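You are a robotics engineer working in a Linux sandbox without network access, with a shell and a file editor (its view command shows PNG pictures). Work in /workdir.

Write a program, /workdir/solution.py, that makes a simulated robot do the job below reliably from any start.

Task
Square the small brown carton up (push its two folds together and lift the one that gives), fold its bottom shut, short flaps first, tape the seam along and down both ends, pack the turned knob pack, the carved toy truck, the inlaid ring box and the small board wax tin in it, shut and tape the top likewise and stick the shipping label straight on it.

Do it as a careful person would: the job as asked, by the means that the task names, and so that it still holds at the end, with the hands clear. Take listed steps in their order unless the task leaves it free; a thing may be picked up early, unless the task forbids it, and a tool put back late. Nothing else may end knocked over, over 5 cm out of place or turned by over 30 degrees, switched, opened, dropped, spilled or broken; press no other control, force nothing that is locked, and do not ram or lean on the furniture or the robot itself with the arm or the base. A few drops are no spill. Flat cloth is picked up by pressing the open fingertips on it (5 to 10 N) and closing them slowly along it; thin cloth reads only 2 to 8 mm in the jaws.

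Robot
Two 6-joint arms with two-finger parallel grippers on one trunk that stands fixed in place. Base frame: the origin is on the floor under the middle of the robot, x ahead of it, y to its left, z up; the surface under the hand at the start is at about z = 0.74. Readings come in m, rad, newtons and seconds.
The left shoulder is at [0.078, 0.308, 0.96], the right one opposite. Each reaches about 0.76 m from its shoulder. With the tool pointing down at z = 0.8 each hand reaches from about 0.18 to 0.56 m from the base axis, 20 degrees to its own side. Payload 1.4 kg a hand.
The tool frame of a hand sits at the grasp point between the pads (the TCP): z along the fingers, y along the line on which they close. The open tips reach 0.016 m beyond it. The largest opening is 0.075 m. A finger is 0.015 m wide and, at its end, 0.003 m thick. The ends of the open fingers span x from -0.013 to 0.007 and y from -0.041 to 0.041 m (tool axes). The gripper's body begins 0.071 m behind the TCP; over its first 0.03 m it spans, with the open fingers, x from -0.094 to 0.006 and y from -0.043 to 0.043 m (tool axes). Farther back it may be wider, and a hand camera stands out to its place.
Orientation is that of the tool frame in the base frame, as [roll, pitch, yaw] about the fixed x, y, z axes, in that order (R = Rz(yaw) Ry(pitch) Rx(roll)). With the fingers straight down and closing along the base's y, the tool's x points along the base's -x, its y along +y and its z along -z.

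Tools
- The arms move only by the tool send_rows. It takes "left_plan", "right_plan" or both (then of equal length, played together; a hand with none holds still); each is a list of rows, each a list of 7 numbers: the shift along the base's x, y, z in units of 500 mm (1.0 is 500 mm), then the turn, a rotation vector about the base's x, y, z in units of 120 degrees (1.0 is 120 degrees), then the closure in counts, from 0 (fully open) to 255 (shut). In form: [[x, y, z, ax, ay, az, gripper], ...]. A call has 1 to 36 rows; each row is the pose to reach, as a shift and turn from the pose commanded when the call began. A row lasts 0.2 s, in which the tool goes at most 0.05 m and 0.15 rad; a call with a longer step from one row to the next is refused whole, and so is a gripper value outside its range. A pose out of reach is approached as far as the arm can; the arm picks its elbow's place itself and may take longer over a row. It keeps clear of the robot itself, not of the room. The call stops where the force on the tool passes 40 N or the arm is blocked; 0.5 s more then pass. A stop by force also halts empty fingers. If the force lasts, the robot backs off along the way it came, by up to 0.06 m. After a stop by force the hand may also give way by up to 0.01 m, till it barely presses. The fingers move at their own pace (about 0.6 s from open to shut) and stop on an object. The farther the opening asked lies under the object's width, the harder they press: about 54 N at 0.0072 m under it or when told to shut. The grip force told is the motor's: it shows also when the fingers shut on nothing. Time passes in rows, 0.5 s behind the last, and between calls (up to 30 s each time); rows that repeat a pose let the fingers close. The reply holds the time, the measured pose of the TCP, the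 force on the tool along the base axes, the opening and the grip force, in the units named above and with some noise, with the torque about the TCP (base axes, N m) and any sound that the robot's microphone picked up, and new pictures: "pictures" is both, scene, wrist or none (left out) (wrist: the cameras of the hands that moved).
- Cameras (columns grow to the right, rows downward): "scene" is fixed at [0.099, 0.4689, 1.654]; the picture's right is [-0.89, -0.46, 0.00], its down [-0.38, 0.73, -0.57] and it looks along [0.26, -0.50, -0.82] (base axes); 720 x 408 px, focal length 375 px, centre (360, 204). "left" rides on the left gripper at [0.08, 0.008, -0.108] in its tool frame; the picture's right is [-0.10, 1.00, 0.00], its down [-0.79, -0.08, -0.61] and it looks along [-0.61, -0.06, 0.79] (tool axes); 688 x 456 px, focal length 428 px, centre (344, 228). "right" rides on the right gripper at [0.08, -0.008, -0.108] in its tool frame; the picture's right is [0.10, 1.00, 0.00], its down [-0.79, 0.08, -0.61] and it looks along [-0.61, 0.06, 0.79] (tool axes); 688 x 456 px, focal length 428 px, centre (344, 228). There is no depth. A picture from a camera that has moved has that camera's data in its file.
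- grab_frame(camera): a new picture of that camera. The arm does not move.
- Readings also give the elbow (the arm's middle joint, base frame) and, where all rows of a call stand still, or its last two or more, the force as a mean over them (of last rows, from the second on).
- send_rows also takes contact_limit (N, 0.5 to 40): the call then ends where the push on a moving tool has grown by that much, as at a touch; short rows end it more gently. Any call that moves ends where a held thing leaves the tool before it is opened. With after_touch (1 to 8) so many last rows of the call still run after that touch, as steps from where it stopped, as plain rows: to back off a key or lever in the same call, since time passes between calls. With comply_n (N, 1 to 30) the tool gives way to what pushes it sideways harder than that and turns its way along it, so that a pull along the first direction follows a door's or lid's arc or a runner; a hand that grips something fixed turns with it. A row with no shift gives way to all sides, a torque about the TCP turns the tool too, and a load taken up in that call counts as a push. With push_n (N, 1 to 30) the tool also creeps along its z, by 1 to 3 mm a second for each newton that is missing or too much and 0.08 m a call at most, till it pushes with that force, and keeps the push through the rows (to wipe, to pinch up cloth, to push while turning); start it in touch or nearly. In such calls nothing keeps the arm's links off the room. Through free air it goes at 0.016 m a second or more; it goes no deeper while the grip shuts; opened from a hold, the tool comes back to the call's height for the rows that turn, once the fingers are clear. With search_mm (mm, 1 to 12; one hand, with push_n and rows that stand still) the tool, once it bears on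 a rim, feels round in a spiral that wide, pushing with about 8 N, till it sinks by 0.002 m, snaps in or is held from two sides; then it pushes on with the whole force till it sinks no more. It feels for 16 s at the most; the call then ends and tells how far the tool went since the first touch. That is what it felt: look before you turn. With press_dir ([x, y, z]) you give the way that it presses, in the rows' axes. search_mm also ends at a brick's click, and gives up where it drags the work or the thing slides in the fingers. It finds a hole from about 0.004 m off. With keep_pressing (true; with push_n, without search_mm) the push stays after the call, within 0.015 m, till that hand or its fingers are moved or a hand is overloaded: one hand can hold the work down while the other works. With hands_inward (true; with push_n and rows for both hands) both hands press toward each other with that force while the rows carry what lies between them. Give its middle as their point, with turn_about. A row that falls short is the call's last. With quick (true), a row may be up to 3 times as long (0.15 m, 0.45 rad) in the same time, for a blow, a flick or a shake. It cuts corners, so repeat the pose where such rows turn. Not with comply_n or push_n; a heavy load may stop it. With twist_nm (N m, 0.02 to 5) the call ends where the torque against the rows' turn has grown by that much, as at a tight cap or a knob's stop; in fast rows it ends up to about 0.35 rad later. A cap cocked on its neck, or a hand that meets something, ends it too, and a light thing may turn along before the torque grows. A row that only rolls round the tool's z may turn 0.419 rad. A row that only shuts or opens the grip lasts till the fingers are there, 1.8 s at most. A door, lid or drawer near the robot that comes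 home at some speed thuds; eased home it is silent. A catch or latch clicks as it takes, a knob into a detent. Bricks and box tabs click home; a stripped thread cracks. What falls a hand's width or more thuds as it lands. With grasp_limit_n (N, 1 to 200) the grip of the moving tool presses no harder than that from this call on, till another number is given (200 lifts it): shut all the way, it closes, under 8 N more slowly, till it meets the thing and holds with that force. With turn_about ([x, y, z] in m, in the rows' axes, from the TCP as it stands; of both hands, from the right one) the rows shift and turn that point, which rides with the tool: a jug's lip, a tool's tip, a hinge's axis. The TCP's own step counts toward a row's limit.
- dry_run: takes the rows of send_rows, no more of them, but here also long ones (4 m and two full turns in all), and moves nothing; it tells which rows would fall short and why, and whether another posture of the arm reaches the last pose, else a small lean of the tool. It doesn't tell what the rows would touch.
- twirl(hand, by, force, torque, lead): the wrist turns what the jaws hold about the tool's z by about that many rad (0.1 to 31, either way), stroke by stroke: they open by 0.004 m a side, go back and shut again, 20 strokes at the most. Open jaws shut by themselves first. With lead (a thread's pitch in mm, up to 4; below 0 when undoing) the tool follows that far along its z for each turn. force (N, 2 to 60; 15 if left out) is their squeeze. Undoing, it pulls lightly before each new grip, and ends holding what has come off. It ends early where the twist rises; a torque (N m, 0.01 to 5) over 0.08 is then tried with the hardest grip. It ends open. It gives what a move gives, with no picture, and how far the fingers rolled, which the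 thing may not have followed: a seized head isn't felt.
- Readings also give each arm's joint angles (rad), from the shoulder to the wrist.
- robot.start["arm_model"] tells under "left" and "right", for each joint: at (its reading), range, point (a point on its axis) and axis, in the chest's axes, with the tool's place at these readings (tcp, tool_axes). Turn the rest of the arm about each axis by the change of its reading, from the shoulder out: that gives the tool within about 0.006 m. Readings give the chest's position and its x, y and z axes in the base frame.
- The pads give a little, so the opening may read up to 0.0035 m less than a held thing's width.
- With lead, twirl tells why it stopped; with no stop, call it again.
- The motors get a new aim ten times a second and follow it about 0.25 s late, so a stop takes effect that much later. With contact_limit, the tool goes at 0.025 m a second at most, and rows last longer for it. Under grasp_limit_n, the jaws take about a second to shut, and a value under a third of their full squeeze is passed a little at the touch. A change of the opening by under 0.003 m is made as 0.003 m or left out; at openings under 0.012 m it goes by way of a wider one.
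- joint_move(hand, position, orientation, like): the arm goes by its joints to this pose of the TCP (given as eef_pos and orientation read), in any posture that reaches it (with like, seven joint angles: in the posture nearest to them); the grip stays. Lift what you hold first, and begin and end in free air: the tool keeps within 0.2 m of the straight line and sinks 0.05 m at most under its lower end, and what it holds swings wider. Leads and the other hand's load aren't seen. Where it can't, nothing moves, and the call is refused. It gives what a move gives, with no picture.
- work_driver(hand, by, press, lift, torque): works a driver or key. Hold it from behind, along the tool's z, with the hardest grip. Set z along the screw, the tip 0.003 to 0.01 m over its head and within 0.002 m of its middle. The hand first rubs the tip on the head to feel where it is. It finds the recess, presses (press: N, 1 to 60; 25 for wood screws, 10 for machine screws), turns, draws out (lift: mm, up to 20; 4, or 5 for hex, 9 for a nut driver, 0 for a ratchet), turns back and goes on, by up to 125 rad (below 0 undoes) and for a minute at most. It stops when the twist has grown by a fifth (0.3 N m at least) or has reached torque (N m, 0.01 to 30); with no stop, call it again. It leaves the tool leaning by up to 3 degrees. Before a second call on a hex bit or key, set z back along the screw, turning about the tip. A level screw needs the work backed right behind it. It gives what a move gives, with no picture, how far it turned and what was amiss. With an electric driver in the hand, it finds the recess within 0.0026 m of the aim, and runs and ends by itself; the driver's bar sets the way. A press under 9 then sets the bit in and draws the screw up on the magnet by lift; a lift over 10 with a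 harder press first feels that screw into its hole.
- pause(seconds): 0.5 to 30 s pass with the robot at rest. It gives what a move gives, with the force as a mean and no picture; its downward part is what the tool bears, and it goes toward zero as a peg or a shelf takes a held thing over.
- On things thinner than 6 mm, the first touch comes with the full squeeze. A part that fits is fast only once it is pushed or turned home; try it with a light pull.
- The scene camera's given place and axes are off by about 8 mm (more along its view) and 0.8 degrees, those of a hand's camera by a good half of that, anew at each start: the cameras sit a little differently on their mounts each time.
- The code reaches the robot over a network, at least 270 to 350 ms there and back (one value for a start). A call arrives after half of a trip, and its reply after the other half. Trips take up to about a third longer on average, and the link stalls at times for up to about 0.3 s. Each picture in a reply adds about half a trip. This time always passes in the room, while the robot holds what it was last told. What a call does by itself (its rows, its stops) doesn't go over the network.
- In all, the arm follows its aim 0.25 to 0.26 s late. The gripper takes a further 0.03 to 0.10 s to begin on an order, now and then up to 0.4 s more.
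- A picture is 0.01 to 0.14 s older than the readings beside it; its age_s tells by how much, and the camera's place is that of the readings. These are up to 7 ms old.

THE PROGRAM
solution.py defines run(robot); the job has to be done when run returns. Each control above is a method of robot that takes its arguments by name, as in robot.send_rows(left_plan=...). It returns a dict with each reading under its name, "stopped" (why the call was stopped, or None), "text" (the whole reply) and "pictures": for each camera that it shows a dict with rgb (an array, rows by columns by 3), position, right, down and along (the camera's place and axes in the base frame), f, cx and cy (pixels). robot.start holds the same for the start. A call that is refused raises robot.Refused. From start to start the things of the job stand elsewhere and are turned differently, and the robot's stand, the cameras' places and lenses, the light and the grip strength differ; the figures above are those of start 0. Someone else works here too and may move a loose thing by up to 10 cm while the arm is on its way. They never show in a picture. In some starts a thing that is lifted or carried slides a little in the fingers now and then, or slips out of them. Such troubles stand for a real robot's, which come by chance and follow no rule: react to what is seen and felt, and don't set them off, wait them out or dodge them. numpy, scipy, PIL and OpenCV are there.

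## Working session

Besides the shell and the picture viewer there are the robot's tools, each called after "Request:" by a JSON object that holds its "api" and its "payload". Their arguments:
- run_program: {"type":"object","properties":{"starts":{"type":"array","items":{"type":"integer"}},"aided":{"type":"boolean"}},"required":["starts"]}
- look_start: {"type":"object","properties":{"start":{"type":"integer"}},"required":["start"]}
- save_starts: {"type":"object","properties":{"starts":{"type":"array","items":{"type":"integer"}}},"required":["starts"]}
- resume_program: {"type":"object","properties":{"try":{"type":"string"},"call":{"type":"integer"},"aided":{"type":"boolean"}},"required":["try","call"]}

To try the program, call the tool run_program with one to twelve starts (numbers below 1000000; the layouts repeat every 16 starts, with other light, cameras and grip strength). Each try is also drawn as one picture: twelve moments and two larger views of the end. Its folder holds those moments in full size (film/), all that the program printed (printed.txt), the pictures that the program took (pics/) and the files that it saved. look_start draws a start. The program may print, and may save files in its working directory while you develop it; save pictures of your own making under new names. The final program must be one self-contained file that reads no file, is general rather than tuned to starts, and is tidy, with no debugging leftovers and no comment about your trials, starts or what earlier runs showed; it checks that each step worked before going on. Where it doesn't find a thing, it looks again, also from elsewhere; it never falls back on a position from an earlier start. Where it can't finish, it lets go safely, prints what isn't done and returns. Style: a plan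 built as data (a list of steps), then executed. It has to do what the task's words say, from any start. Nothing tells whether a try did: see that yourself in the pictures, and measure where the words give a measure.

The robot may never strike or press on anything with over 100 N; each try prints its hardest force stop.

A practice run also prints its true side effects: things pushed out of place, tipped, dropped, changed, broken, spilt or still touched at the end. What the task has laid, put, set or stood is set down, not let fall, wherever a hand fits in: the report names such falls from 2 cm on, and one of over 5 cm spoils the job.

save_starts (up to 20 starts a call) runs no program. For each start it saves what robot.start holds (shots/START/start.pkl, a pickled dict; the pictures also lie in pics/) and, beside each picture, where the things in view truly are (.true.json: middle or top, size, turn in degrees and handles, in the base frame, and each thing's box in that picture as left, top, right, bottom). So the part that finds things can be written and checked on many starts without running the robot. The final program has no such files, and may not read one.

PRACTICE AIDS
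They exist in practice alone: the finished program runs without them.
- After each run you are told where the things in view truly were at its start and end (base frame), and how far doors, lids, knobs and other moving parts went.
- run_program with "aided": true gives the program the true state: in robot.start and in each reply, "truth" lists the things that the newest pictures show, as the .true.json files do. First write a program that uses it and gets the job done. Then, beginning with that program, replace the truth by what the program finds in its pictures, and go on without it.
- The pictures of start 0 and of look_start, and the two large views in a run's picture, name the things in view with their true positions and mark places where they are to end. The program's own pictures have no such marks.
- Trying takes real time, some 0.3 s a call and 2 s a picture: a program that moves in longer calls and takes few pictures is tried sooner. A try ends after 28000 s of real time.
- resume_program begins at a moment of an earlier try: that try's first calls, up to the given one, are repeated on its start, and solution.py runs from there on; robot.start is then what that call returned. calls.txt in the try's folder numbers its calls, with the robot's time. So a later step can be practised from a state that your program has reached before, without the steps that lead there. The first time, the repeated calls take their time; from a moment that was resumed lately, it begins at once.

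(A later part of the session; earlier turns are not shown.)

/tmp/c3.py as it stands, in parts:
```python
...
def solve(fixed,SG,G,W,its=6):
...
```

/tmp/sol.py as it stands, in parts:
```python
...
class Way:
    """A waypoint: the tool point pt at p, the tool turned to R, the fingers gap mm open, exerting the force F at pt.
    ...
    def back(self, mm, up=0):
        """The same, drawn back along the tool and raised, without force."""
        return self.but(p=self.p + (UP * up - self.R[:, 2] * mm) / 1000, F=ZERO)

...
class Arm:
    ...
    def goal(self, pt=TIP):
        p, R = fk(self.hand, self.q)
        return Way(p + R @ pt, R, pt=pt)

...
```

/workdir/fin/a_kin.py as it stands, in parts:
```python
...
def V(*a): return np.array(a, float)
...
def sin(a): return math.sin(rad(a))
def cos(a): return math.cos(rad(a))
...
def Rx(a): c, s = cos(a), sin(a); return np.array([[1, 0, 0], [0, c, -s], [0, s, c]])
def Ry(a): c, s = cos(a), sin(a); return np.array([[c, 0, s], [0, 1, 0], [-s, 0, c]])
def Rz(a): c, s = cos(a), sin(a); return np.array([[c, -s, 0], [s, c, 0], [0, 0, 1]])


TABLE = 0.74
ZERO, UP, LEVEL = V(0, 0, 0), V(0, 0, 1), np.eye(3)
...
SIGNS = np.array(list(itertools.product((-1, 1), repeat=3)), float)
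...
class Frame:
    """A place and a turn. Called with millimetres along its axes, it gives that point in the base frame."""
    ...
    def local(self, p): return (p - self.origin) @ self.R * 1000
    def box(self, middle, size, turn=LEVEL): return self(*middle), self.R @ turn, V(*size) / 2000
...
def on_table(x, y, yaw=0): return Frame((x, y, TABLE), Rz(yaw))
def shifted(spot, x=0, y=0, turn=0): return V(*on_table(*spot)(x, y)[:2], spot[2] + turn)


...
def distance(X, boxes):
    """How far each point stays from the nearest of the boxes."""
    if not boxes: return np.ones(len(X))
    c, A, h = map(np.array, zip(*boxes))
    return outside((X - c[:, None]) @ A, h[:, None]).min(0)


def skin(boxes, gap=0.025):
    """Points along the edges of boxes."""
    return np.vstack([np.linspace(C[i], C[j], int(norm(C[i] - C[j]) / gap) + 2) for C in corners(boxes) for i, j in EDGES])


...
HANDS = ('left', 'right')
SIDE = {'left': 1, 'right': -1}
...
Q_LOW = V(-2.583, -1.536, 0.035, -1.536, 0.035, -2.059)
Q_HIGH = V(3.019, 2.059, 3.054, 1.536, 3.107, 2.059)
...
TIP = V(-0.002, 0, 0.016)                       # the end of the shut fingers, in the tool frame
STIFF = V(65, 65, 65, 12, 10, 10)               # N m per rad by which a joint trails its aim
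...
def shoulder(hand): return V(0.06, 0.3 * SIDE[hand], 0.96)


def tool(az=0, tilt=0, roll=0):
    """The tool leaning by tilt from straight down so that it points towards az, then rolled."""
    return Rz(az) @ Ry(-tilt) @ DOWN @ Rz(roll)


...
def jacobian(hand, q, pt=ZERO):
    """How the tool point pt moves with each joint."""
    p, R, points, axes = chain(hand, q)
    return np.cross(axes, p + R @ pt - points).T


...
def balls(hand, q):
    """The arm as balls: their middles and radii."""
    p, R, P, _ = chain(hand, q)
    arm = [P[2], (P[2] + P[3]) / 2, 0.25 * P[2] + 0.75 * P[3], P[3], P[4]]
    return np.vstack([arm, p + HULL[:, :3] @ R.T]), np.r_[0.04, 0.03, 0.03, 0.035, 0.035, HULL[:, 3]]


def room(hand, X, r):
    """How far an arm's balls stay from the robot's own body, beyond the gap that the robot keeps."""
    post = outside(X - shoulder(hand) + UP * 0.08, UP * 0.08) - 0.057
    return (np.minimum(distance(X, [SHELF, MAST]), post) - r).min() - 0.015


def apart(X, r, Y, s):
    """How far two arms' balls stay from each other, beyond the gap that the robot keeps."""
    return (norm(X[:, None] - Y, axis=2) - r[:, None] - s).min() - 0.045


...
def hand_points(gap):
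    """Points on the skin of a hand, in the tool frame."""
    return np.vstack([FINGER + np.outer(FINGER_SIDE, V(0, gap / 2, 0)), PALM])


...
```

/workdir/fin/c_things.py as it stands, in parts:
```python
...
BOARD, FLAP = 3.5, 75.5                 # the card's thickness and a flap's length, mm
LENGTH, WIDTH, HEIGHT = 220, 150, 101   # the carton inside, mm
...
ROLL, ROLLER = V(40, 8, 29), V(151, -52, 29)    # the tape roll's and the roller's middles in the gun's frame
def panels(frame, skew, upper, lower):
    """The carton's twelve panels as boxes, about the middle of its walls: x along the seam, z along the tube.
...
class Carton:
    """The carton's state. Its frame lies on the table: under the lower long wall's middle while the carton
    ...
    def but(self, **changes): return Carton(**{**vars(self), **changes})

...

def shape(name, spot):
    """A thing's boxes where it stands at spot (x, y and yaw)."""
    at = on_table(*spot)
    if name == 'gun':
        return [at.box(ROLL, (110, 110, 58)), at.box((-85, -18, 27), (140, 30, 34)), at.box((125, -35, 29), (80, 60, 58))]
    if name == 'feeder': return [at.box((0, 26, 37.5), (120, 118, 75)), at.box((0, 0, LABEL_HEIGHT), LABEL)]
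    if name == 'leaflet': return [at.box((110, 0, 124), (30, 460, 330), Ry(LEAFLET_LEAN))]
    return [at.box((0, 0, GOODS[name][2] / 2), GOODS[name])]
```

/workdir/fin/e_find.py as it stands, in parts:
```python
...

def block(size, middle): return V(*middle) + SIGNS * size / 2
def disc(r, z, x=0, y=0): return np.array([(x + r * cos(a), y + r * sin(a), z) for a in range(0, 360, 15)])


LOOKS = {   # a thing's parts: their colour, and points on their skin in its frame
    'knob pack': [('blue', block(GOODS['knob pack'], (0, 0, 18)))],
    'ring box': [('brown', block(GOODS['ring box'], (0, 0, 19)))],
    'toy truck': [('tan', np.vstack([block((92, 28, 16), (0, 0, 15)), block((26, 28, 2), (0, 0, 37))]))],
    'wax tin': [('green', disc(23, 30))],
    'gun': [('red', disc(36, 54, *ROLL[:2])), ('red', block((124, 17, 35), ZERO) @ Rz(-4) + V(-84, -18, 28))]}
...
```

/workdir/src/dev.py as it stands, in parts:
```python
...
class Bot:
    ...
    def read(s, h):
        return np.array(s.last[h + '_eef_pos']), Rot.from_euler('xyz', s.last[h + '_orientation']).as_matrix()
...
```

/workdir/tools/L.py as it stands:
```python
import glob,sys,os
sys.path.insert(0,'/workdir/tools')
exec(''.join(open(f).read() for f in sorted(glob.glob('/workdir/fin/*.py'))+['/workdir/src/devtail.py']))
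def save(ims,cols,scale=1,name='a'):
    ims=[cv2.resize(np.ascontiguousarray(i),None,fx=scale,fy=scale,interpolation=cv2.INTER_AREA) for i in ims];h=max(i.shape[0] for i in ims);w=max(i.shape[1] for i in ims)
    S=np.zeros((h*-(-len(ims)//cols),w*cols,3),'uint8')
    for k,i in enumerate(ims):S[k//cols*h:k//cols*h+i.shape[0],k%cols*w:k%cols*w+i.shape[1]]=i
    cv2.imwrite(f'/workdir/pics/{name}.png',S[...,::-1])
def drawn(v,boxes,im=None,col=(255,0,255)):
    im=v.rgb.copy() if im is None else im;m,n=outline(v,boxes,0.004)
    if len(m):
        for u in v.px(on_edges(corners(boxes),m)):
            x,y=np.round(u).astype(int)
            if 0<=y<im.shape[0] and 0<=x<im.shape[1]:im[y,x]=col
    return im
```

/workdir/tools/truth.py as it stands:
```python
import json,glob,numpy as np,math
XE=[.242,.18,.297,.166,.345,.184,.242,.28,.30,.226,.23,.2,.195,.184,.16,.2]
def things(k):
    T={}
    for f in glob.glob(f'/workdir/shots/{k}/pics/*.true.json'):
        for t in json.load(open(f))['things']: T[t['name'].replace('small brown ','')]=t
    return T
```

```bash
cd /workdir; sed -i 's/(30, 460, 330)/(30, 520, 330)/' fin/c_things.py; wc -c src/*; for f in e34 e8 e10 e25; do echo "## $f"; cat src/$f.py; done
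```

```text
 7365 src/base0.py
 5881 src/bot.py
 5084 src/dev.py
 6402 src/dev2.py
 3749 src/devtail.py
 1329 src/e1.py
 1330 src/e10.py
 1375 src/e11.py
 1391 src/e12.py
 1656 src/e13.py
 1736 src/e14.py
  826 src/e15.py
 1622 src/e16.py
 1109 src/e17.py
  339 src/e18.py
 1143 src/e19.py
  999 src/e2.py
 1425 src/e20.py
 1308 src/e21.py
 1468 src/e22.py
 1390 src/e23.py
 1549 src/e24.py
 1140 src/e25.py
 2041 src/e26.py
 1700 src/e27.py
 1291 src/e28.py
 1598 src/e29.py
 1503 src/e3.py
 2095 src/e30.py
 1662 src/e31.py
 1405 src/e32.py
 1725 src/e33.py
 1756 src/e34.py
 1271 src/e4.py
  949 src/e5.py
 1122 src/e6.py
 1478 src/e7.py
 1065 src/e8.py
 1680 src/e9.py
 4641 src/kin.py
 1645 src/shape.py
 4228 src/vis0.py
86471 total
## e34
def make(robot): return Dev(robot, 9)
def main(b):
    W, F = b.W, b.F
    def fr(): b.frame((*b.T['carton']['centre'][:2], 0.74), b.T['carton']['yaw'])
    b.quiet = True; b.move(left=Way(V(0.3, 0.2, 0.95), tool(-30, 20), joints=True), right=Way(V(0.36, -0.42, 0.92), DOWN, 255, joints=True)); fr()
    def probe(x, y, R, pt, f=4):
        b.move(left=[Way(b.left.goal(pt)[0] + V(0, 0, 0.016), pt=pt), Way(W(x, y - 5, 22), pt=pt)], step=0.012)
        b.move(left=[Way(W(x, y - 2, 13), pt=pt), Way(W(x, y, 7), pt=pt), Way(F=(0, 0, -f), pt=pt), Way(F=(0, 0, -f), pt=pt)], step=0.004)
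        return b.C.T @ (b.left.pose(pt)[0] - b.O) * 1000
    for g, az, tilt, x in ((0, -15, 33, -40), (255, -15, 35, -20)):
        R = b.C @ tool(90 + az, tilt, 90 + az * 0.8); pt = TIP + V(0, 0.039 if g == 0 else 0, 0) * -np.sign(R[2, 1])
        b.move(left=Way(W(x, -142, 40), R, g, pt=pt, joints=True), hold=1); b.move(left=Way(W(x, -142, 15), pt=pt)); P = []
        for y in range(-134, -113, 2):
            p = probe(x, y, R, pt); P.append((y, p[2])); print(y, fmt(p, 1), fmt(V(*b.T['carton']['centre']) * 1000))
        b.move(left=Way(W(x, -142, 40), pt=pt))
    y = max(y for y, z in P if z < P[0][1] + 4.5); print('take', y, fmt(probe(x, y, R, pt), 1))
    b.quiet = False; b.move(left=Way(F=F(1, 0, -9)), hold=1)
    Rr = b.C @ Ry(rad(30)) @ Rz(rad(90)) @ DOWN
    b.move(right=Way(W(282, -60, 20), Rr, joints=True)); b.move(right=Way(W(275, -60, 2)), step=0.004, hold=1)
    b.move(right=Way(W(259, -60, 2), F=F(-2, 0, 0)), step=0.004, hold=1)
    for a in (6, 12, 20, 30, 45, 60):
        r = rad(a); b.move(right=Way(W(110 + 148 * math.cos(r), -60, 148 * math.sin(r) - 4), F=F(-3, 0, 1.5 * math.cos(r))), step=0.008, hold=1); b.say(['left'])
    b.pic()
## e8
def make(robot): return Dev(robot, 9, ('017_start9', 31))
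def main(b):
    b.frame((0.489, -0.120, 0.74), -93); W, F = b.W, b.F
    Rr = b.C @ Ry(rad(25)) @ Rz(rad(90)) @ DOWN
    def arc(a, f=0, y=-30, out=0):
        r = rad(a); return Way(W(110 + 150 * math.cos(r) + (6 + out) * math.sin(r) - 4, y, max(4, 3 + 150 * math.sin(r) - out * math.cos(r) - 18)), Rr, F=F(-f * math.sin(r) - f * 0.5, 0, f * math.cos(r) * 0.5))
    b.move(right=Way(W(190, -30, 150)), hold=1)
    b.move(left=Way(W(65, -172, 8), F=F(2, -5, -7)), step=0.01, hold=1)
    b.move(left=Way(b.left.pose()[0], F=(0, 0, -8)), step=0.01, hold=1)
    b.pic()
    b.move(right=Way(W(190, -60, 150)), hold=1)
    if 'carton' in b.T: b.frame((*b.T['carton']['centre'][:2], 0.74), b.T['carton']['yaw'])
    Rr = b.C @ Ry(rad(25)) @ Rz(rad(90)) @ DOWN
    for top in (128, 134):
        b.move(right=[arc(a, 2) for a in np.arange(75, top + 1, 5)] + [arc(top, 2)], step=0.015, hold=2)
        b.move(right=[arc(a, 0) for a in np.arange(top, 72, -5)], step=0.015, hold=4)
    b.move(right=Way(), hold=30)
## e10
def make(robot): return Dev(robot, 9, ('022_start9', 44))
def pinch(C, rho, g, roll):
    z = V(1, 0, 0); x = V(0, -1, 0)
    return C @ Rx(rad(rho)) @ np.c_[x, np.cross(z, x), z] @ Ry(rad(-g)) @ Rz(rad(roll))
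O3 = V(0, 0, 0)
def main(b):
    b.frame((0.491, -0.127, 0.74), -96); W, F = b.W, b.F
    R = pinch(b.C, -18, 45, 180)
    b.move(left=Way(W(-100, -150, 280), None, 120), right=Way(V(0.36, -0.42, 0.99), tool(-20, 30), joints=True))
    b.move(left=Way(W(-80, -190, 200), R, 120, pt=O3, joints=True))
    b.move(left=Way(W(-45, -165, 156), R, pt=O3), hold=1); b.settle('left')
    b.pic('left')
    b.move(left=Way(W(8, -114, 155), R, pt=O3), step=0.015, hold=1)
    b.move(left=Way(grip=255, pt=O3), hold=3)
    def at(x, y, yaw, a, r, up=0):
        C = Rz(rad(yaw)); low = 0.126 * math.sin(rad(a)) + 0.0785 * math.cos(rad(a))
        return Way(V(x, y, 0.74 + low + up) + C @ Rx(rad(-a)) @ V(0, -0.114, 0.077), pinch(C, r, 45, 180), pt=O3)
    b.move(left=at(0.40, -0.125, -90, 0, -18), step=0.015, hold=1)
    for a, r in ((20, -25), (40, -42), (60, -66), (75, -80), (90, -90)):
        b.move(left=at(0.40 - a / 90 * 0.05, -0.125, -90, a, r), step=0.015, hold=1)
    b.pic()
    b.move(left=Way(grip=120, pt=O3), hold=3)
    p, R = b.left.goal(O3)
    b.move(left=Way(p - R[:, 2] * 0.06, pt=O3), hold=1)
    b.pic()
## e25
def make(robot): return Dev(robot, 9)
def main(b):
    b.quiet = True; b.move(left=Way(V(0.3, 0.3, 0.98), DOWN, joints=True))
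    s = 1
    for g, tilt, roll, f in ((0, 0, 0, 6), (255, 0, 0, 6), (0, 15, 0, 6), (255, 15, 0, 6), (0, 30, 0, 6), (0, -12, 0, 6), (150, 0, 8, 6), (0, 0, 0, 12)):
        t = b.T.get('carton') or b.T['carton left wall']; b.frame((*b.T['carton']['centre'][:2], 0.74), b.T['carton']['yaw']); c0 = V(*b.T['carton']['centre']); y0 = b.T['carton']['yaw']
        R = Rx(rad(roll)) @ tool(0, tilt); p = b.W(100, -20, 0)
        b.move(right=Way(p + V(0, 0, 0.03), R, g, joints=True), hold=1)
        b.move(right=Way(p + V(0, 0, 0.008), F=(0, 0, -f)), step=0.01, hold=1); p0 = b.right.pose()[0]; c0 = V(*b.T['carton']['centre'])
        b.move(right=Way(p + V(0, -0.025 * s, 0.008), F=(0, -s * f * 0.4, -f)), step=0.01, hold=1); s = -s
        print(g, tilt, roll, f, 'hand', fmt((b.right.pose()[0] - p0) * 1000), 'z', f'{p0[2]*1000-740:.0f}', 'F', fmt(b.right.exerts()), 'carton', fmt((V(*b.T['carton']['centre']) - c0) * 1000), b.T['carton']['yaw'] - y0)
        b.move(right=Way(b.right.pose()[0] + V(0, 0, 0.025)))
```

```bash
cd /workdir; for f in e11 e13 e24 e27 e31; do echo "## $f"; cat src/$f.py; done; grep -n "REV\|GRASP\|ROLL_PT\|GUN_LOAD\|gunR" -A0 src/dev2.py | head -30; sed -n '/def fetch_gun/,$p' src/dev2.py
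```

```text
## e11
def make(robot): return Dev(robot, 9, ('029_start9', 74))
def Free(h, p, R, *a, pt=TIP, **k): return Way(p, ease(h, p, R, pt), *a, pt=pt, **k)
O3 = V(0, 0, 0)
def main(b):
    b.frame((0.358, -0.108, 0.74), -90); W, F = b.W, b.F
    def lean_out(h, a, fwd=0): return b.C @ Rx(rad(fwd)) @ Rz(rad(0 if h == 'left' else 180)) @ tool(0, a)
    def short(h, phi, y, r=55, out=4, f=0):
        a = rad(phi); x = 110 - r * math.sin(a) + (out + 3.5) * math.cos(a); z = 173 + r * math.cos(a) + out * math.sin(a)
        R = b.C @ Ry(-SIDE[h] * rad(np.interp(phi, (0, 110), (25, 10)))) @ tool(90)
        return Free(h, W(-SIDE[h] * x, y, z), R, 255, F=F(SIDE[h] * f * math.cos(a), 0, -f * math.sin(a)))
    def deep(h, phi, f, r=50):
        a = rad(phi); x = 110 - r * math.sin(a) + 5 * math.cos(a); z = 173 + r * math.cos(a) + 4 * math.sin(a)
        return Free(h, W(-SIDE[h] * x, 0, z), lean_out(h, np.interp(phi, (90, 160), (30, 5))), 255, F=F(SIDE[h] * f * math.cos(a), 0, -f * math.sin(a)))
    b.move(right=Free('right', W(90, 0, 250), lean_out('right', 30), joints=True))
    b.move(right=[deep('right', a, 3) for a in range(75, 136, 15)], step=0.015, hold=1)
    for a in (145, 155, 165):
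        b.move(right=deep('right', a, 4), hold=1)
    b.move(right=Way(F=F(3, 0, -2)), hold=15)
    b.move(right=[deep('right', a, 0) for a in range(150, 59, -15)], step=0.015, hold=1)
## e13
def make(robot): return Dev(robot, 9, ('032_start9', 96))
def main(b):
    W, F = b.W, b.F; stand_frame(b)
    b.move(left=Way(b.left.goal(O3)[0] + V(0, 0, 0.06), pt=O3), right=Way(grip=120, pt=O3), hold=2)
    b.move(right=Way(W(100, -77, 295), pt=O3))
    stand_frame(b); H = 176.5
    def at(h, phi, back=0, f=0, grip=None, **k):
        s, a, x, r = (-1, 75, -100, 45) if h == 'left' else (1, 58, 100, 54)
        R = lean_out(b, h, a, s * phi); p = W(x, s * (76.8 - r * math.sin(rad(phi))), H + r * math.cos(rad(phi)))
        return Way(p - R[:, 2] * back / 1000, R, grip, F=(0, 0, -f), pt=O3, **k)
    b.move(left=Way(W(-150, 0, 300), lean_out(b, 'left', 60), pt=O3, joints=True), right=Free('right', W(130, 30, 295), lean_out(b, 'right', 45), pt=O3, joints=True))
    b.move(**{h: at(h, 0, 45, grip=120, joints=True) for h in HANDS}, hold=1); b.settle(*HANDS)
    b.move(**{h: at(h, 0) for h in HANDS}, hold=1); b.settle(*HANDS)
    b.move(**{h: Way(grip=255, pt=O3) for h in HANDS}, hold=4)
    for l, r in ((15, 15), (30, 30), (45, 35), (65, 35), (82, 35), (82, 55), (82, 70)):
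        b.move(left=[at('left', (l + l0) / 2 if 'l0' in dir() else l / 2, f=2), at('left', l, f=2)], right=at('right', r, f=2), step=0.012, turn=0.08, hold=1); l0 = l
    b.move(left=Way(pt=O3, F=(0, 0, -2)), hold=15)
    b.pic()
    b.move(right=[at('right', a) for a in (55, 42)], step=0.012, turn=0.08)
    b.move(right=at('right', 42, grip=200), hold=2)
    b.move(right=at('right', 42, 60))
    b.move(left=[at('left', a) for a in (65, 50)], step=0.012, turn=0.08)
    b.move(left=at('left', 50, grip=200), hold=2)
    b.move(left=at('left', 50, 60))
    b.pic()
## e24
def make(robot): return Dev(robot, 9, ('048_start9', 219))
def main(b):
    stand_frame(b); W, F = b.W, b.F; b.mute = ('carton left bottom flap', 'carton right bottom flap', 'carton left wall', 'carton right wall', 'carton back bottom flap', 'carton front bottom flap')
    yaw0 = b.T['carton']['yaw']; c0 = W(0, -48, 0)
    def at(h, c, yaw, z, rho, out=0, f=0, back=0, **k):
        C = Rz(rad(yaw)); R = C @ Rx(rad(rho)) @ Rz(rad(0 if h == 'left' else 180)) @ tool(0, 45, -90 * SIDE[h])
        pt = V(-0.002, 0.0375, 0.016); pt[1] *= -np.sign(R[:, 1] @ C[:, 0] * SIDE[h])
        return Way(V(*c[:2], 0.74 + z / 1000) - C[:, 0] * SIDE[h] * (0.1135 + out / 1000) - R[:, 2] * back / 1000, R, 0, F=C[:, 0] * SIDE[h] * f, pt=pt, **k)
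    both = lambda *a, **k: {h: at(h, *a, **k) for h in HANDS}
    b.move(**both(c0, yaw0, 190, 30, 70, joints=True), hold=1)
    b.move(**both(c0, yaw0, 120, 50, 70), hold=1)
    b.move(**both(c0, yaw0, 120, 50, 15), hold=1)
    b.move(**both(c0, yaw0, 120, 50, 0, 2), step=0.01, hold=1)
    b.move(**both(c0, yaw0, 120, 50, 0, 7), step=0.01, hold=2); b.pic()
    c1 = V(0.41, -0.12)
    for t in (15, 30, 45, 60, 75, 90):
        k = t / 90; z = 126 * math.sin(rad(t)) + 120 * math.cos(rad(t)) + 12 * math.sin(rad(2 * t))
        b.move(**both(c0[:2] + (c1 - c0[:2]) * k, yaw0 + (-90 - yaw0) * k, z, 50 - t * 0.72, 0, 7), step=0.012, turn=0.08)
    b.pic()
    b.move(**both(c1, -90, 125, -15, 0, 0), hold=1)
    b.move(**both(c1, -90, 130, -15, 15, 0), hold=1)
    b.move(**both(c1, -90, 220, 10, 50, 0), hold=1)
## e27
def make(robot): return Dev(robot, 9, ('051_start9', 120))
def main(b):
    W, F = b.W, b.F; stand_frame(b); H = 176.5; b.mute = ('carton left bottom flap', 'carton right bottom flap', 'carton left wall')
    def at(h, phi, back=0, f=0, grip=None, **k):
        s, a, x, r = (-1, 75, -100, 45) if h == 'left' else (1, 58, 100, 54)
        R = lean_out(b, h, a, s * phi); p = W(x, s * (76.8 - r * math.sin(rad(phi))), H + r * math.cos(rad(phi)))
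        return Way(p - R[:, 2] * back / 1000, R, grip, F=(0, 0, -f), pt=O3, **k)
    def far(phi, f, r=60, **k):
        a = rad(phi)
        return Free('right', W(85, 76.8 - r * math.sin(a) + 4 * math.cos(a), H + r * math.cos(a) + 3 * math.sin(a)), tool(60, 28), 255, F=F(0, -f * math.cos(a), -f * math.sin(a)), **k)
    b.move(right=[far(20, 0, 100, joints=True), far(25, 0)], hold=1)
    for a, f in ((45, 2), (60, 3), (75, 5), (84, 6), (90, 8)):
        b.move(right=far(a, f, 62), step=0.012, hold=1)
    b.move(left=at('left', 50, grip=200), hold=2)
    b.move(left=at('left', 50, 50))
    Rl = lean_out(b, 'left', 30)
    b.move(left=[Way(W(-140, -10, 255), lean_out(b, 'left', 50), 120, joints=True), Way(W(-65, -5, 245), Rl)], hold=1); b.settle('left')
    for y, z, f in ((-5, 215, 2), (-2, 195, 5), (0, 181, 11)):
        b.move(left=Way(W(-65, y, z), F=(0, 0, -f)), step=0.01, hold=2)
    b.move(right=Way(W(100, 10, 250)), hold=1); b.pic()
    fetch_gun(b); stand_frame(b); d = -b.C[:, 0]; RP = ROLL_PT - V(0.007, 0, 0)
    def gun(x, z, i, fx=0, fz=0, y=0, **k): return Way(W(x, y, z), gunR(d, i) @ REV, pt=RP, F=F(fx, 0, fz), **k)
    b.move(right=[gun(260, 170, 60, joints=True), gun(170, 130, 88)], turn=0.08, hold=2); b.settle('right')
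## e31
def make(robot): return Dev(robot, 9, ('054_start9', 153))
def main(b):
    stand_frame(b); W, F = b.W, b.F; d = -b.C[:, 0]; b.mute = ('carton left bottom flap', 'carton right bottom flap', 'carton left wall', 'carton right wall')
    RP = ROLL_PT - V(0.007, 0, 0); az = deg(math.atan2(d[1], d[0]))
    def gun(x, z, i, fx=0, fz=0, y=0, **k): return Way(W(x, y, z), gunR(d, i) @ REV, pt=RP, F=F(fx, 0, fz), **k)
    P = dict(pictures='wrist')
    b.move(right=[gun(132, 118, 88), gun(126, 118, 88, -3)], step=0.01, hold=2, **P)
    b.move(right=gun(126, 147, 88, -3), step=0.008)
    b.move(right=gun(126, 175, 88, -3), step=0.008, **P)
    b.move(right=[gun(122, 188, 86, -2, -2), gun(110, 192, 82, 0, -5)], step=0.008, **P)
    b.move(right=[gun(80, 192, 80, 0, -5)], step=0.008)
    b.move(right=[gun(50, 192, 78, 0, -5)], step=0.008, **P)
    b.move(left=Way(W(-70, 0, 215)), hold=3)
    Rl = tool(az - 180 - 60, 70, -45)
    b.move(left=[Way(W(-110, 70, 230), Rl, 255, joints=True), Way(W(-70, 52, 200))], hold=1)
    b.move(left=Way(W(-70, 52, 180), F=(0, 0, -8)), step=0.01, hold=1)
    for x, i in ((25, 70), (0, 62), (-30, 56), (-60, 50), (-85, 46), (-108, 42)):
        b.move(right=gun(x, 192, i, 0, -4), step=0.01, **(P if x in (0, -60) else {}))
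    b.move(right=[gun(-122, 190, 40, -0.5, -2.5), gun(-130, 182, 40, 0, -1)], step=0.006, **P)
    b.move(right=[gun(-128, 168, 40, 0.5, -1)], step=0.006)
    b.move(right=[gun(-126, 150, 40, 2, -1)], step=0.006)
    b.move(right=[gun(-126, 120, 40, 2, -1)], step=0.006, hold=1, **P)
    for x in (-145, -165, -185, -205): b.move(right=[gun(x, 120, 40)], step=0.008, **(P if x in (-165, -205) else {}))
57:UP = V(0, 0, 1); ROLLER = V(0.151, -0.052, 0.029); REV = DOWN @ Rz(math.pi); GRASP = V(-0.055, -0.018, 0.025)
58:ROLL_PT = REV.T @ (ROLLER - GRASP); GUN_LOAD = (REV.T @ (V(0.03, -0.005, 0.025) - GRASP), 4.0)
59:def gunR(d, i):
--
72:    b.move(right=[Way(g2 + up, pt=O3), Way(g3 + up, Z @ REV, pt=O3, joints=True)], turn=0.14, hold=1)
--
75:    b.right.load = GUN_LOAD; b.quiet = False
--
89:    b.move(right=[Way(b.right.goal(ROLL_PT)[0] + V(0, 0, 0.11), gunR(d, 60) @ REV, pt=ROLL_PT), Way(V(0.37, -0.42, 0.98), pt=ROLL_PT, joints=True), Way(g3 + up * 1.8 + V(0, -0.03, 0), Z @ REV, pt=O3, joints=True), Way(g3 + up / 12, pt=O3)], turn=0.1, hold=1); b.settle('right')
def fetch_gun(b):
    g = V(0.396, -0.530, 0.765); up = V(0, 0, 0.1); b.quiet = True
    b.move(right=[Way(V(0.36, -0.42, 0.98), tool(-20, 10), pt=O3, joints=True), Way(g + up, DOWN, 90, pt=O3, joints=True)], hold=1)
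    b.move(right=Way(g, pt=O3), step=0.02, hold=1); b.settle('right')
    b.move(right=Way(grip=255, pt=O3), hold=4)
    b.right.load = (DOWN.T @ V(0.11, 0.013, 0), 4.0); Z = Rz(rad(62)); g2 = V(0.37, -0.55, 0.765)
    b.move(right=[Way(g + up / 4, pt=O3), Way(g2 + up / 4, Z @ DOWN, pt=O3), Way(g2 + up / 20, pt=O3)], step=0.015, hold=1); b.settle('right')
    b.right.load = None
    b.move(right=Way(g2, pt=O3), hold=1); p, R = b.right.pose(O3); Z = Rz(math.atan2(-R[1, 0], -R[0, 0])); g3 = V(*p[:2], 0.765) + Z @ V(0.025, 0, 0)
    b.move(right=Way(grip=90, pt=O3), hold=3)
    b.move(right=[Way(g2 + up, pt=O3), Way(g3 + up, Z @ REV, pt=O3, joints=True)], turn=0.14, hold=1)
    b.move(right=Way(g3, pt=O3), step=0.02, hold=1); b.settle('right')
    b.move(right=Way(grip=255, pt=O3), hold=4)
    b.right.load = GUN_LOAD; b.quiet = False
    b.move(right=Way(g3 + up * 1.8, pt=O3), step=0.015, hold=1)
def eye_pose(h, eye, at):
    s = SIDE[h]; al = unit(V(-0.61, -0.06 * s, 0.79)); dn = V(-0.79, -0.08 * s, -0.61); dn = unit(dn - al * (dn @ al)); Rc = np.array([np.cross(dn, al), dn, al]).T
    a = unit(at - eye); best = []
    for r in range(0, 360, 10):
        d = rotv(a * rad(r)) @ unit(np.cross(a, np.cross(V(0, 0, 1), a))); R = np.array([np.cross(d, a), d, a]).T @ Rc.T
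        p = eye - R @ V(0.08, 0.008 * s, -0.108); q, m = ik(h, p, R)
        if room(h, q) > 0: best.append((m, r, p, R))
    m, r, p, R = max(best)
    return Way(p, R, 0, pt=O3, joints=True)
def stow_gun(b):
    Z = Rz(rad(62)); g3 = V(0.37, -0.55, 0.765) + Z @ V(0.025, 0, 0); up = V(0, 0, 0.1); b.quiet = True
    stand_frame(b); d = -b.C[:, 0]
    b.move(right=[Way(b.right.goal(ROLL_PT)[0] + V(0, 0, 0.11), gunR(d, 60) @ REV, pt=ROLL_PT), Way(V(0.37, -0.42, 0.98), pt=ROLL_PT, joints=True), Way(g3 + up * 1.8 + V(0, -0.03, 0), Z @ REV, pt=O3, joints=True), Way(g3 + up / 12, pt=O3)], turn=0.1, hold=1); b.settle('right')
    b.right.load = None
    b.move(right=Way(g3, pt=O3), hold=1); b.move(right=Way(grip=90, pt=O3), hold=3); b.move(right=Way(g3 + up * 1.5, pt=O3)); b.quiet = False
```

```bash
cd /workdir; sed -n '57,64p' src/dev2.py; grep -n "def lean_out" -A2 src/dev2.py; grep -n "def stand_frame" -A4 src/dev2.py; ls runs/055* runs/056* 2>/dev/null | head -20; ls runs | tr '\n' ' '
```

```text
UP = V(0, 0, 1); ROLLER = V(0.151, -0.052, 0.029); REV = DOWN @ Rz(math.pi); GRASP = V(-0.055, -0.018, 0.025)
ROLL_PT = REV.T @ (ROLLER - GRASP); GUN_LOAD = (REV.T @ (V(0.03, -0.005, 0.025) - GRASP), 4.0)
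def gunR(d, i):
    i = rad(i); x = -d * math.cos(i) - UP * math.sin(i); y = -d * math.sin(i) + UP * math.cos(i)
    return np.array([x, y, np.cross(x, y)]).T
def fetch_gun(b):
    g = V(0.396, -0.530, 0.765); up = V(0, 0, 0.1); b.quiet = True
    b.move(right=[Way(V(0.36, -0.42, 0.98), tool(-20, 10), pt=O3, joints=True), Way(g + up, DOWN, 90, pt=O3, joints=True)], hold=1)
56:def lean_out(b, h, a, fwd=0): return b.C @ Rx(rad(fwd)) @ Rz(rad(0 if h == 'left' else 180)) @ tool(0, a)
57-UP = V(0, 0, 1); ROLLER = V(0.151, -0.052, 0.029); REV = DOWN @ Rz(math.pi); GRASP = V(-0.055, -0.018, 0.025)
58-ROLL_PT = REV.T @ (ROLLER - GRASP); GUN_LOAD = (REV.T @ (V(0.03, -0.005, 0.025) - GRASP), 4.0)
53:def stand_frame(b):
54-    t = b.T['carton']; th = rad([v for n, v in b.T.items() if n in ('carton left wall', 'carton right wall')][0]['now'])
55-    C = Rz(rad(t['yaw'])); b.frame(V(*t['centre'][:2], 0.74) + C @ V(0.075 * math.cos(th), 0.0768, 0), t['yaw'])
56-def lean_out(b, h, a, fwd=0): return b.C @ Rx(rad(fwd)) @ Rz(rad(0 if h == 'left' else 180)) @ tool(0, a)
57-UP = V(0, 0, 1); ROLLER = V(0.151, -0.052, 0.029); REV = DOWN @ Rz(math.pi); GRASP = V(-0.055, -0.018, 0.025)
runs/055_start9:
calls.txt
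film
film.png
log.pkl
pics
printed.txt
solution.py

runs/056_start9:
calls.txt
film
film.png
log.pkl
pics
printed.txt
solution.py
002_start7 003_start7 004_start15 004_start9 005_start15 005_start9 006_start9 007_start9 008_start9 009_start9 010_start9 011_start9 012_start25 012_start3 012_start9 013_start9 014_start9 015_start9 016_start9 017_start9 018_start9 019_start9 020_start9 021_start9 022_start9 023_start9 024_start9 025_start9 026_start9 027_start9 028_start9 029_start9 030_start9 031_start9 032_start9 033_start9 034_start9 035_start9 036_start9 037_start9 038_start9 039_start9 040_start9 041_start9 042_start9 043_start9 044_start9 045_start9 046_start9 047_start9 048_start9 049_start9 050_start9 051_start9 052_start9 053_start9 054_start9 055_start9 056_start9 057_start9 058_start9 059_start9 060_start9 061_start9 062_start0 062_start10 062_start12 062_start3 063_start10 063_start3 063_start4 063_start9 
```

```bash
cd /workdir; git init -q 2>/dev/null; git add fin src/devtail.py tools >/dev/null 2>&1; git commit -qm wip 2>/dev/null; mv fin/f_job.py fin/g_job.py; cat > fin/f_holds.py <<'E'

# ---------------------------------------------------------------- how the hands stand to the work

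def lack(have, want, unit_of_lack):
    """By how much values fall short of what is wanted, as one number."""
    return norm(np.maximum(want - np.asarray(have), 0)) / unit_of_lack


def between(a, b, share): return a + (b - a) * share


class Room:
    """What a piece of work has to keep clear of: boxes, and the table's near edge."""

    def __init__(self, boxes, near): self.boxes, self.near = boxes, near
    def keeps(self, points, mm): return lack(distance(points, self.boxes), mm / 1000, 0.006)
    def bears(self, points, mm): return lack(np.asarray(points)[..., 0], self.near + mm / 1000, 0.005)

    def strain(self, ways, work=(), mm=7):
        """What stands against the hands being at these waypoints, with the boxes of the work about them."""
        strain, arms = [], []
        for hand, way in ways.items():
            q, margin = way.solve(hand)
            give = jacobian(hand, q, way.pt).T @ way.F / STIFF
            X, r = balls(hand, q); arms += [X, r]
            points = hand_points(way.gap / 1000)
            P = way.p + (points[points[:, 2] < -0.01] - way.pt) @ way.R.T
            strain += [lack(np.r_[margin, q + give - Q_LOW, Q_HIGH - q - give], 0.16, 0.05), lack(-abs(give), -0.11, 0.02),
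                       lack(room(hand, X, r), 0.014, 0.005), lack(X[3:5, 0], 0.14, 0.01), lack(P[:, 2], TABLE + 0.008, 0.004),
                       self.keeps(P, 15), lack(distance(P, work), mm / 1000, 0.004),
                       lack(distance(X[:5], [*self.boxes, *work]) - r[:5], 0.015, 0.005)]
        return strain + ([lack(apart(*arms), 0.012, 0.005)] if len(ways) == 2 else [])


class Hold:
    """The hands' waypoints for one piece of work. CHOICES is what is free in them: a likely value and a spread each."""
    CHOICES = {}

    def __init__(self, x=None, **given):
        vars(self).update(zip(self.CHOICES, [c[0] for c in self.CHOICES.values()] if x is None else x), **given)

    @classmethod
    def suited(cls, room, **given):
        """The choices that strain the arms least; .left_over tells what strain remains."""
        likely, spread = np.array(list(cls.CHOICES.values()), float).T
        fit = least_squares(lambda u: np.r_[cls(likely + u * spread, **given).strains(room), 0.5 * u], np.full(len(likely), 0.3),
                            diff_step=None, max_nfev=15, ftol=0.01)
        hold = cls(likely + fit.x * spread, **given)
        hold.left_over = fit.fun[:-len(likely)].max()
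        return hold


class Squaring(Hold):
    """The left fingertip pins the lower layer of the flat carton; the right one lifts the far fold and pushes it over."""
    CHOICES = dict(pin_x=(-25, 15), az=(75, 10), tilt=(35, 2), fold_az=(180, 12), fold_tilt=(29, 3))
    FOLD_Y, OVER = -45, 133

    def pin(self, y, z, push=0):
        at = self.carton.frame
        return Way(at(self.pin_x, y, z), at.R @ tool(self.az, self.tilt, self.az + 3), 0, -UP * push)

    def fold(self, angle, push=0, out=0):
        at = self.carton.frame; R = at.R @ Ry(-angle)
        r, under = np.interp(angle, (0, 90), (148, 137)) + out, np.interp(angle, (0, 6, 60), (1.5, 7.4, 4))
        force = at.along(-1, 0, 0.5 * cos(angle)) * push
        return Way(at(110, self.FOLD_Y, BOARD) + R @ V(r, 0, -under) / 1000, at.R @ tool(self.fold_az, self.fold_tilt, self.fold_az - 90), 0, force)

    def strains(self, room):
        at, pin = self.carton.frame, self.pin(-124, 3, 10)
        strain = [room.bears([at(self.pin_x, -135), at(275, self.FOLD_Y)], 15), room.bears(at(-110, 0), 20),
                  lack(-norm((pin.p - shoulder('left'))[:2]), -0.51, 0.008)]
        for angle in (2, 90, self.OVER):
            boxes = self.carton.but(skew=angle).boxes()
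            strain += room.strain({'left': pin, 'right': self.fold(angle, 3)}, boxes, 2) + [room.keeps(skin(boxes, 0.04), 15)]
        return strain


class Raising(Hold):
    """The left hand pinches the lying carton's upper long flap and stands the carton up at the spot goal."""
    CHOICES = dict(x=(0, 25), az=(45, 8), dip=(18, 4), roll=(90, 5), yaw_share=(0.3, 0.3), way_x=(0, 0.04), way_y=(0, 0.04))

    def state(self, angle):
        """The frame of the carton's middle when it has been turned up by angle."""
        start, k = self.carton.middle, angle / 90
        x, y = between(start.origin[:2], self.goal[:2], k) + V(self.way_x, self.way_y) * 4 * k * (1 - k)
        yaw = between(self.carton.spot[2], self.goal[2], k + (self.yaw_share - 0.5) * 4 * k * (1 - k))
        height = self.carton.but(lying=False).rim - HEIGHT / 2
        return Frame(on_table(x, y)(0, 0, height * sin(angle) + 78.5 * cos(angle)), Rz(yaw) @ Rx(90 - angle))

    def pinch(self, angle, gap=0):
        middle, flap = self.state(angle), self.carton.upper[2]
        hinge = V(self.x + WIDTH / 2 * cos(self.carton.skew), WIDTH / 2 * sin(self.carton.skew) + BOARD / 2, HEIGHT / 2)
        bent = np.interp(angle, (0, 30, 90), (self.dip, 3, 0))
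        return Way(middle(*hinge + 63 * V(0, -sin(flap), cos(flap)) * (angle == 0) + 63 * UP * (angle > 0)),
                   middle.R @ Rx(-90 - bent) @ tool(self.az, 90, self.roll), gap, pt=ZERO)

    def strains(self, room):
        strain = []
        for angle in (0, 30, 60, 90):
            middle = self.state(angle); boxes = panels(middle, self.carton.skew, self.carton.upper, self.carton.lower)
            strain += room.strain({'left': self.pinch(angle)}, boxes[:7] + boxes[8:], 3)
            strain += [room.keeps(skin(boxes, 0.04), 20), room.bears(middle.origin, 60)]
        return strain + room.strain({'left': self.pinch(0, 40).back(60)}) + room.strain({'left': self.pinch(90, 40).back(45)})


class Folding(Hold):
    """Both hands push a pair of facing flaps in, so that their pushes on the light carton cancel."""

    def push(self, hand, angle, force=0, out=0):
        at, k = self.carton.frame, self.FLAPS[hand]
        R = at.R @ Rz(90 * k); reach = LENGTH / 2 if k % 2 else WIDTH / 2
        along, normal = V(0, sin(angle), cos(angle)), V(0, -cos(angle), sin(angle))
        hinge = V(self.shift * (1 if k < 2 else -1), -reach - BOARD / 2, self.carton.rim - BOARD * (k % 2))
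        az, tilt, roll = (getattr(self, f'{hand}_{part}') for part in ('az', 'tilt', 'roll'))
        return Way(at.origin + R @ (hinge + along * self.r + normal * (3.5 + out)) / 1000, at.R @ tool(az, tilt, roll), 0, -force * R @ normal)

    def folded(self, angle):
        return self.carton.but(upper=[angle if k in self.FLAPS.values() else a for k, a in enumerate(self.carton.upper)])

    def strains(self, room):
        strain = []
        for angle, out in ((0, 20), (70, 0), (self.DEEP, 0)):
            ways = {hand: self.push(hand, angle, 4, out) for hand in HANDS}
            strain += room.strain(ways, self.folded(angle).boxes(), 4)
        return strain


class ShortFolding(Folding):
    CHOICES = dict(shift=(-25, 8), r=(54, 3), left_az=(60, 30), left_tilt=(12, 8), left_roll=(-30, 30),
                   right_az=(120, 30), right_tilt=(12, 8), right_roll=(30, 30))
    FLAPS, DEEP = {'left': 3, 'right': 1}, 137


class LongFolding(Folding):
    CHOICES = dict(shift=(0, 20), r=(48, 3), left_az=(-30, 20), left_tilt=(25, 8), left_roll=(0, 30),
                   right_az=(90, 20), right_tilt=(35, 8), right_roll=(90, 30))
    FLAPS, DEEP = {'left': 2, 'right': 0}, 84


class Taping(Hold):
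    """The right hand rolls the gun up the carton's +x wall, along the seam and down the other wall. The left hand
    first keeps the long flaps shut, and then steadies the carton from beside the tape."""
    CHOICES = dict(rise=(80, 4), fall=(44, 4), shut_x=(-50, 12), shut_tilt=(22, 5), steady_x=(0, 25), steady_y=(48, 5),
                   steady_az=(-40, 25), steady_tilt=(22, 5), steady_roll=(0, 40))
    LEG, END = 68, LENGTH / 2 + BOARD + 12

    def roller(self, x, down, lean, force=ZERO):
        """The roller at x, down mm below where it rolls on the top, with the gun leaning up from the seam."""
        at = self.carton.frame
        return Way(at(x, 0, self.carton.rim + BOARD + 12 - down), at.R @ Ry(lean) @ Rx(90) @ self.grip.R, 0, at.R @ force,
                   self.grip.local(ROLLER / 1000) / 1000)

    def shut(self, up, gap, force=ZERO):
        at = self.carton.frame
        return Way(at(self.shut_x, 0, self.carton.rim + BOARD + up), at.R @ tool(0, self.shut_tilt), gap, at.R @ force)

    def steady(self, up, force=ZERO):
        at = self.carton.frame
        return Way(at(self.steady_x, self.steady_y, self.carton.rim + BOARD + up),
                   at.R @ tool(self.steady_az, self.steady_tilt, self.steady_roll), 0, at.R @ force)

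    def gun(self, way):
        R = way.R @ self.grip.R.T
        return Frame(way.p - R @ ROLLER / 1000, R)

    def strains(self, room):
        shut, steady, low = self.shut(0, 40, V(3, 0, -16)), self.steady(0, V(-3, 0, -16)), self.LEG + 12
        strain, boxes = room.strain({'left': self.shut(60, 75)}), self.carton.but(upper=[90] * 4).boxes()[::3]
        for left, right in ((shut, self.roller(self.END + 15, low, self.rise)), (shut, self.roller(self.END, low, self.rise, V(-7, 0, 0))),
                            (shut, self.roller(50, 0, self.rise - 6, V(0, 0, -7))), (None, self.roller(self.END, 0, self.rise, V(-7, 0, 0))),
                            (steady, self.roller(-self.END, 0, self.fall, V(7, 0, 0))), (steady, self.roller(-self.END, low, self.fall, V(7, 0, 0))),
                            (None, self.roller(-self.END - 95, low - 20, self.fall))):
            gun = self.gun(right); points = gun.origin + GUN_SKIN @ gun.R.T / 1000
            strain += room.strain({'right': right}, boxes) + [room.keeps(points, 15)]
            if left: strain += room.strain({'left': left}, gun_boxes(gun), 12) + room.strain({'left': left, 'right': right})[-1:]
        return strain


class Tipping(Hold):
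    """Both hands squeeze the closed end of the carton between their open fingers and lay it down at the spot goal."""
    CHOICES = dict(lean=(45, 3), first=(50, 5), last=(-15, 5), way_x=(0, 0.04), way_y=(0, 0.04), way_yaw=(0, 15))

    def grip(self, hand, angle, force=0, out=0):
        s, k = SIDE[hand], angle / 90
        spot = self.carton.spot + V(self.way_x, self.way_y, self.way_yaw) * k
        at = on_table(*shifted(spot, 0, -48))
        R = at.R @ Rx(between(self.first, self.last, k)) @ tool(90 - 90 * s, self.lean, -90 * s)
        z = 126 * sin(angle) + 120 * cos(angle) + 12 * sin(2 * angle)
        finger = TIP - V(0, 0.0375, 0) * np.sign(R[:, 1] @ at.along(s))
        return Way(at(-s * (113.5 + out), 0, z), R, 75, at.along(s * force), finger)

    def strains(self, room):
        return [s for angle, out in ((0, 25), (0, 0), (45, 0), (90, 0), (90, 25))
                for s in room.strain({hand: self.grip(hand, angle, 7 * (out == 0), out) for hand in HANDS})]
E
python3 - <<'E'
s=open('/workdir/fin/c_things.py').read()
s=s.replace('''def shape(name, spot):''','''def block(size, middle): return V(*middle) + SIGNS * size / 2
def disc(r, z, x=0, y=0): return np.array([(x + r * cos(a), y + r * sin(a), z) for a in range(0, 360, 15)])
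def gun_boxes(at): return [at.box(ROLL, (100, 100, 58)), at.box((-85, -18, 27), (140, 30, 34)), at.box((125, -35, 29), (80, 60, 58))]


GUN_SKIN = np.vstack([disc(r, z, *c[:2])[::k] for r, c, k in ((55, ROLL, 2), (12, ROLLER, 4)) for z in (0, 58)] + [block((140, 24, 34), (-85, -18, 27))])


def shape(name, spot):''')
s=s.replace('''    if name == 'gun':
        return [at.box(ROLL, (110, 110, 58)), at.box((-85, -18, 27), (140, 30, 34)), at.box((125, -35, 29), (80, 60, 58))]
''','''    if name == 'gun': return gun_boxes(at)
''')
open('/workdir/fin/c_things.py','w').write(s)
s=open('/workdir/fin/e_find.py').read()
s=s[:s.index('def block')]+s[s.index('LOOKS ='):]
open('/workdir/fin/e_find.py','w').write(s)
E
cat > tools/lays.py <<'E'
exec(open('/workdir/tools/L.py').read())
from truth import *
LEAF=[(.71,-.305,0),(.617,-.252,4),(.71,-.255,0),(.569,-.323,3),(.83,-.29,0),(.66,-.265,0),(.71,-.265,-5),(.75,-.17,0),(.745,-.35,0),(.70,-.16,0),(.713,-.125,0),(.68,-.33,0),(.644,-.284,4),(.65,-.185,0),(.60,-.17,0),(.725,-.22,0)]
SIDES=[.35,.33,.43,.344,.296,.37,.4,.45,.35,.45,.49,.28,.444,.35,.4,.44]
FLAT=[(.506,-.221,-89),(.382,-.209,-96),(.523,-.255,-116),(.302,-.241,-66),(.551,-.217,-120),(.365,-.21,-100),(.414,-.129,-28),(.423,-.136,-75),(.494,-.114,-99),(.464,-.133,-95),(.448,-.163,2),(.33,-.221,-87),(.362,-.193,-1),(.418,-.194,-73),(.316,-.078,-58),(.437,-.09,-100)]
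def lay(k):
    T=things(k);t=T.get('shipping label');f=T.get('label feeder')
    lab=V(*t['centre'][:2],t['yaw']) if t else shifted(V(*f['centre'][:2],f['yaw']),0,-26)
    return dict(feeder=lab,leaflet=V(*LEAF[k]))
def fixed(k): return Room([b for n,s in lay(k).items() for b in shape(n,s)],XE[k])
def show(h): return ' '.join(f'{n}={getattr(h,n):.{0 if abs(c[1])>1 else 2}f}' for n,c in h.CHOICES.items())+f' | {h.left_over:.1f}'
E
cat > /tmp/h1.py <<'E'
exec(open('/workdir/tools/lays.py').read())
room_=fixed(9)
for C in ((.40,-.15,-35),(.46,-.15,-35)):
  for cls,c,g in ((Squaring,Carton((.44,-.12,-88)),{}),(Raising,Carton((.44,-.12,-88),skew=86),dict(goal=V(*C))),(ShortFolding,Carton(C,False,90),{}),(LongFolding,Carton(C,False,90,upper=(0,84,0,84)),{}),(ShortFolding,Carton(C,False,90,lower=[90]*4),{}),(LongFolding,Carton(C,False,90,upper=(0,84,0,84),lower=[90]*4),{}),(Tipping,Carton((.42,-.12,-85),False,90),{})):
    t=time.time();h=cls.suited(room_,carton=c,**g);print(cls.__name__,show(h),'%.1fs'%(time.time()-t))
  for p in (-25,0,25):
    for low in (0,90):
        t=time.time();h=Taping.suited(room_,carton=Carton(C,False,90,lower=[low]*4),grip=Frame((-.055,-.018,.025),tool(180,p)));print(p,low,show(h),'%.1fs'%(time.time()-t))
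E
python3 /tmp/h1.py
```

```text
Squaring pin_x=-25 az=75 tilt=35 fold_az=180 fold_tilt=29 | 3.6 0.1s
Raising x=8 az=37 dip=20 roll=90 yaw_share=0.34 way_x=0.00 way_y=0.00 | 0.2 0.6s
ShortFolding shift=-32 r=50 left_az=9 left_tilt=27 left_roll=75 right_az=84 right_tilt=16 right_roll=14 | 2.6 0.4s
LongFolding shift=-9 r=48 left_az=-25 left_tilt=32 left_roll=8 right_az=90 right_tilt=35 right_roll=90 | 0.1 0.2s
ShortFolding shift=-23 r=53 left_az=35 left_tilt=11 left_roll=-48 right_az=119 right_tilt=12 right_roll=30 | 0.2 0.3s
LongFolding shift=-3 r=48 left_az=-29 left_tilt=27 left_roll=2 right_az=90 right_tilt=35 right_roll=90 | 0.0 0.4s
Tipping lean=45 first=50 last=-15 way_x=-0.00 way_y=0.00 way_yaw=-4 | 0.0 0.1s
-25 0 rise=61 fall=85 shut_x=-73 shut_tilt=38 steady_x=-38 steady_y=52 steady_az=-49 steady_tilt=27 steady_roll=-63 | 4.1 0.8s
-25 90 rise=69 fall=84 shut_x=-64 shut_tilt=31 steady_x=-33 steady_y=52 steady_az=-54 steady_tilt=25 steady_roll=-51 | 4.1 1.0s
0 0 rise=79 fall=87 shut_x=-65 shut_tilt=29 steady_x=-58 steady_y=51 steady_az=-55 steady_tilt=25 steady_roll=-62 | 3.7 0.7s
0 90 rise=79 fall=87 shut_x=-56 shut_tilt=22 steady_x=-26 steady_y=62 steady_az=-42 steady_tilt=22 steady_roll=-36 | 3.7 0.7s
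25 0 rise=141 fall=72 shut_x=-65 shut_tilt=29 steady_x=-58 steady_y=59 steady_az=-46 steady_tilt=22 steady_roll=-44 | 11.9 0.7s
25 90 rise=155 fall=75 shut_x=-56 shut_tilt=22 steady_x=-6 steady_y=48 steady_az=-41 steady_tilt=25 steady_roll=-24 | 37.5 0.7s
Squaring pin_x=-25 az=75 tilt=35 fold_az=180 fold_tilt=29 | 3.6 0.1s
Raising x=9 az=36 dip=19 roll=90 yaw_share=0.30 way_x=0.00 way_y=0.00 | 0.2 0.6s
ShortFolding shift=-10 r=53 left_az=-0 left_tilt=23 left_roll=-60 right_az=67 right_tilt=30 right_roll=17 | 1.8 0.5s
LongFolding shift=-17 r=48 left_az=-22 left_tilt=39 left_roll=21 right_az=90 right_tilt=35 right_roll=90 | 0.1 0.3s
ShortFolding shift=-24 r=54 left_az=26 left_tilt=16 left_roll=-64 right_az=74 right_tilt=22 right_roll=21 | 1.5 0.3s
LongFolding shift=-12 r=48 left_az=-23 left_tilt=34 left_roll=12 right_az=90 right_tilt=35 right_roll=90 | 0.1 0.2s
Tipping lean=45 first=50 last=-15 way_x=-0.00 way_y=0.00 way_yaw=-4 | 0.0 0.1s
-25 0 rise=62 fall=69 shut_x=-80 shut_tilt=37 steady_x=-92 steady_y=50 steady_az=-52 steady_tilt=28 steady_roll=-66 | 3.8 0.8s
-25 90 rise=62 fall=69 shut_x=-76 shut_tilt=37 steady_x=-78 steady_y=50 steady_az=-53 steady_tilt=25 steady_roll=-52 | 3.8 0.9s
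0 0 rise=79 fall=69 shut_x=-74 shut_tilt=34 steady_x=-91 steady_y=50 steady_az=-51 steady_tilt=28 steady_roll=-64 | 3.5 0.9s
0 90 rise=80 fall=70 shut_x=-62 shut_tilt=29 steady_x=-73 steady_y=51 steady_az=-54 steady_tilt=27 steady_roll=-51 | 3.5 0.8s
25 0 rise=122 fall=63 shut_x=-69 shut_tilt=35 steady_x=-89 steady_y=51 steady_az=-58 steady_tilt=29 steady_roll=-47 | 13.8 0.6s
25 90 rise=133 fall=70 shut_x=-68 shut_tilt=27 steady_x=-68 steady_y=51 steady_az=-50 steady_tilt=27 steady_roll=-57 | 30.6 0.7s
```

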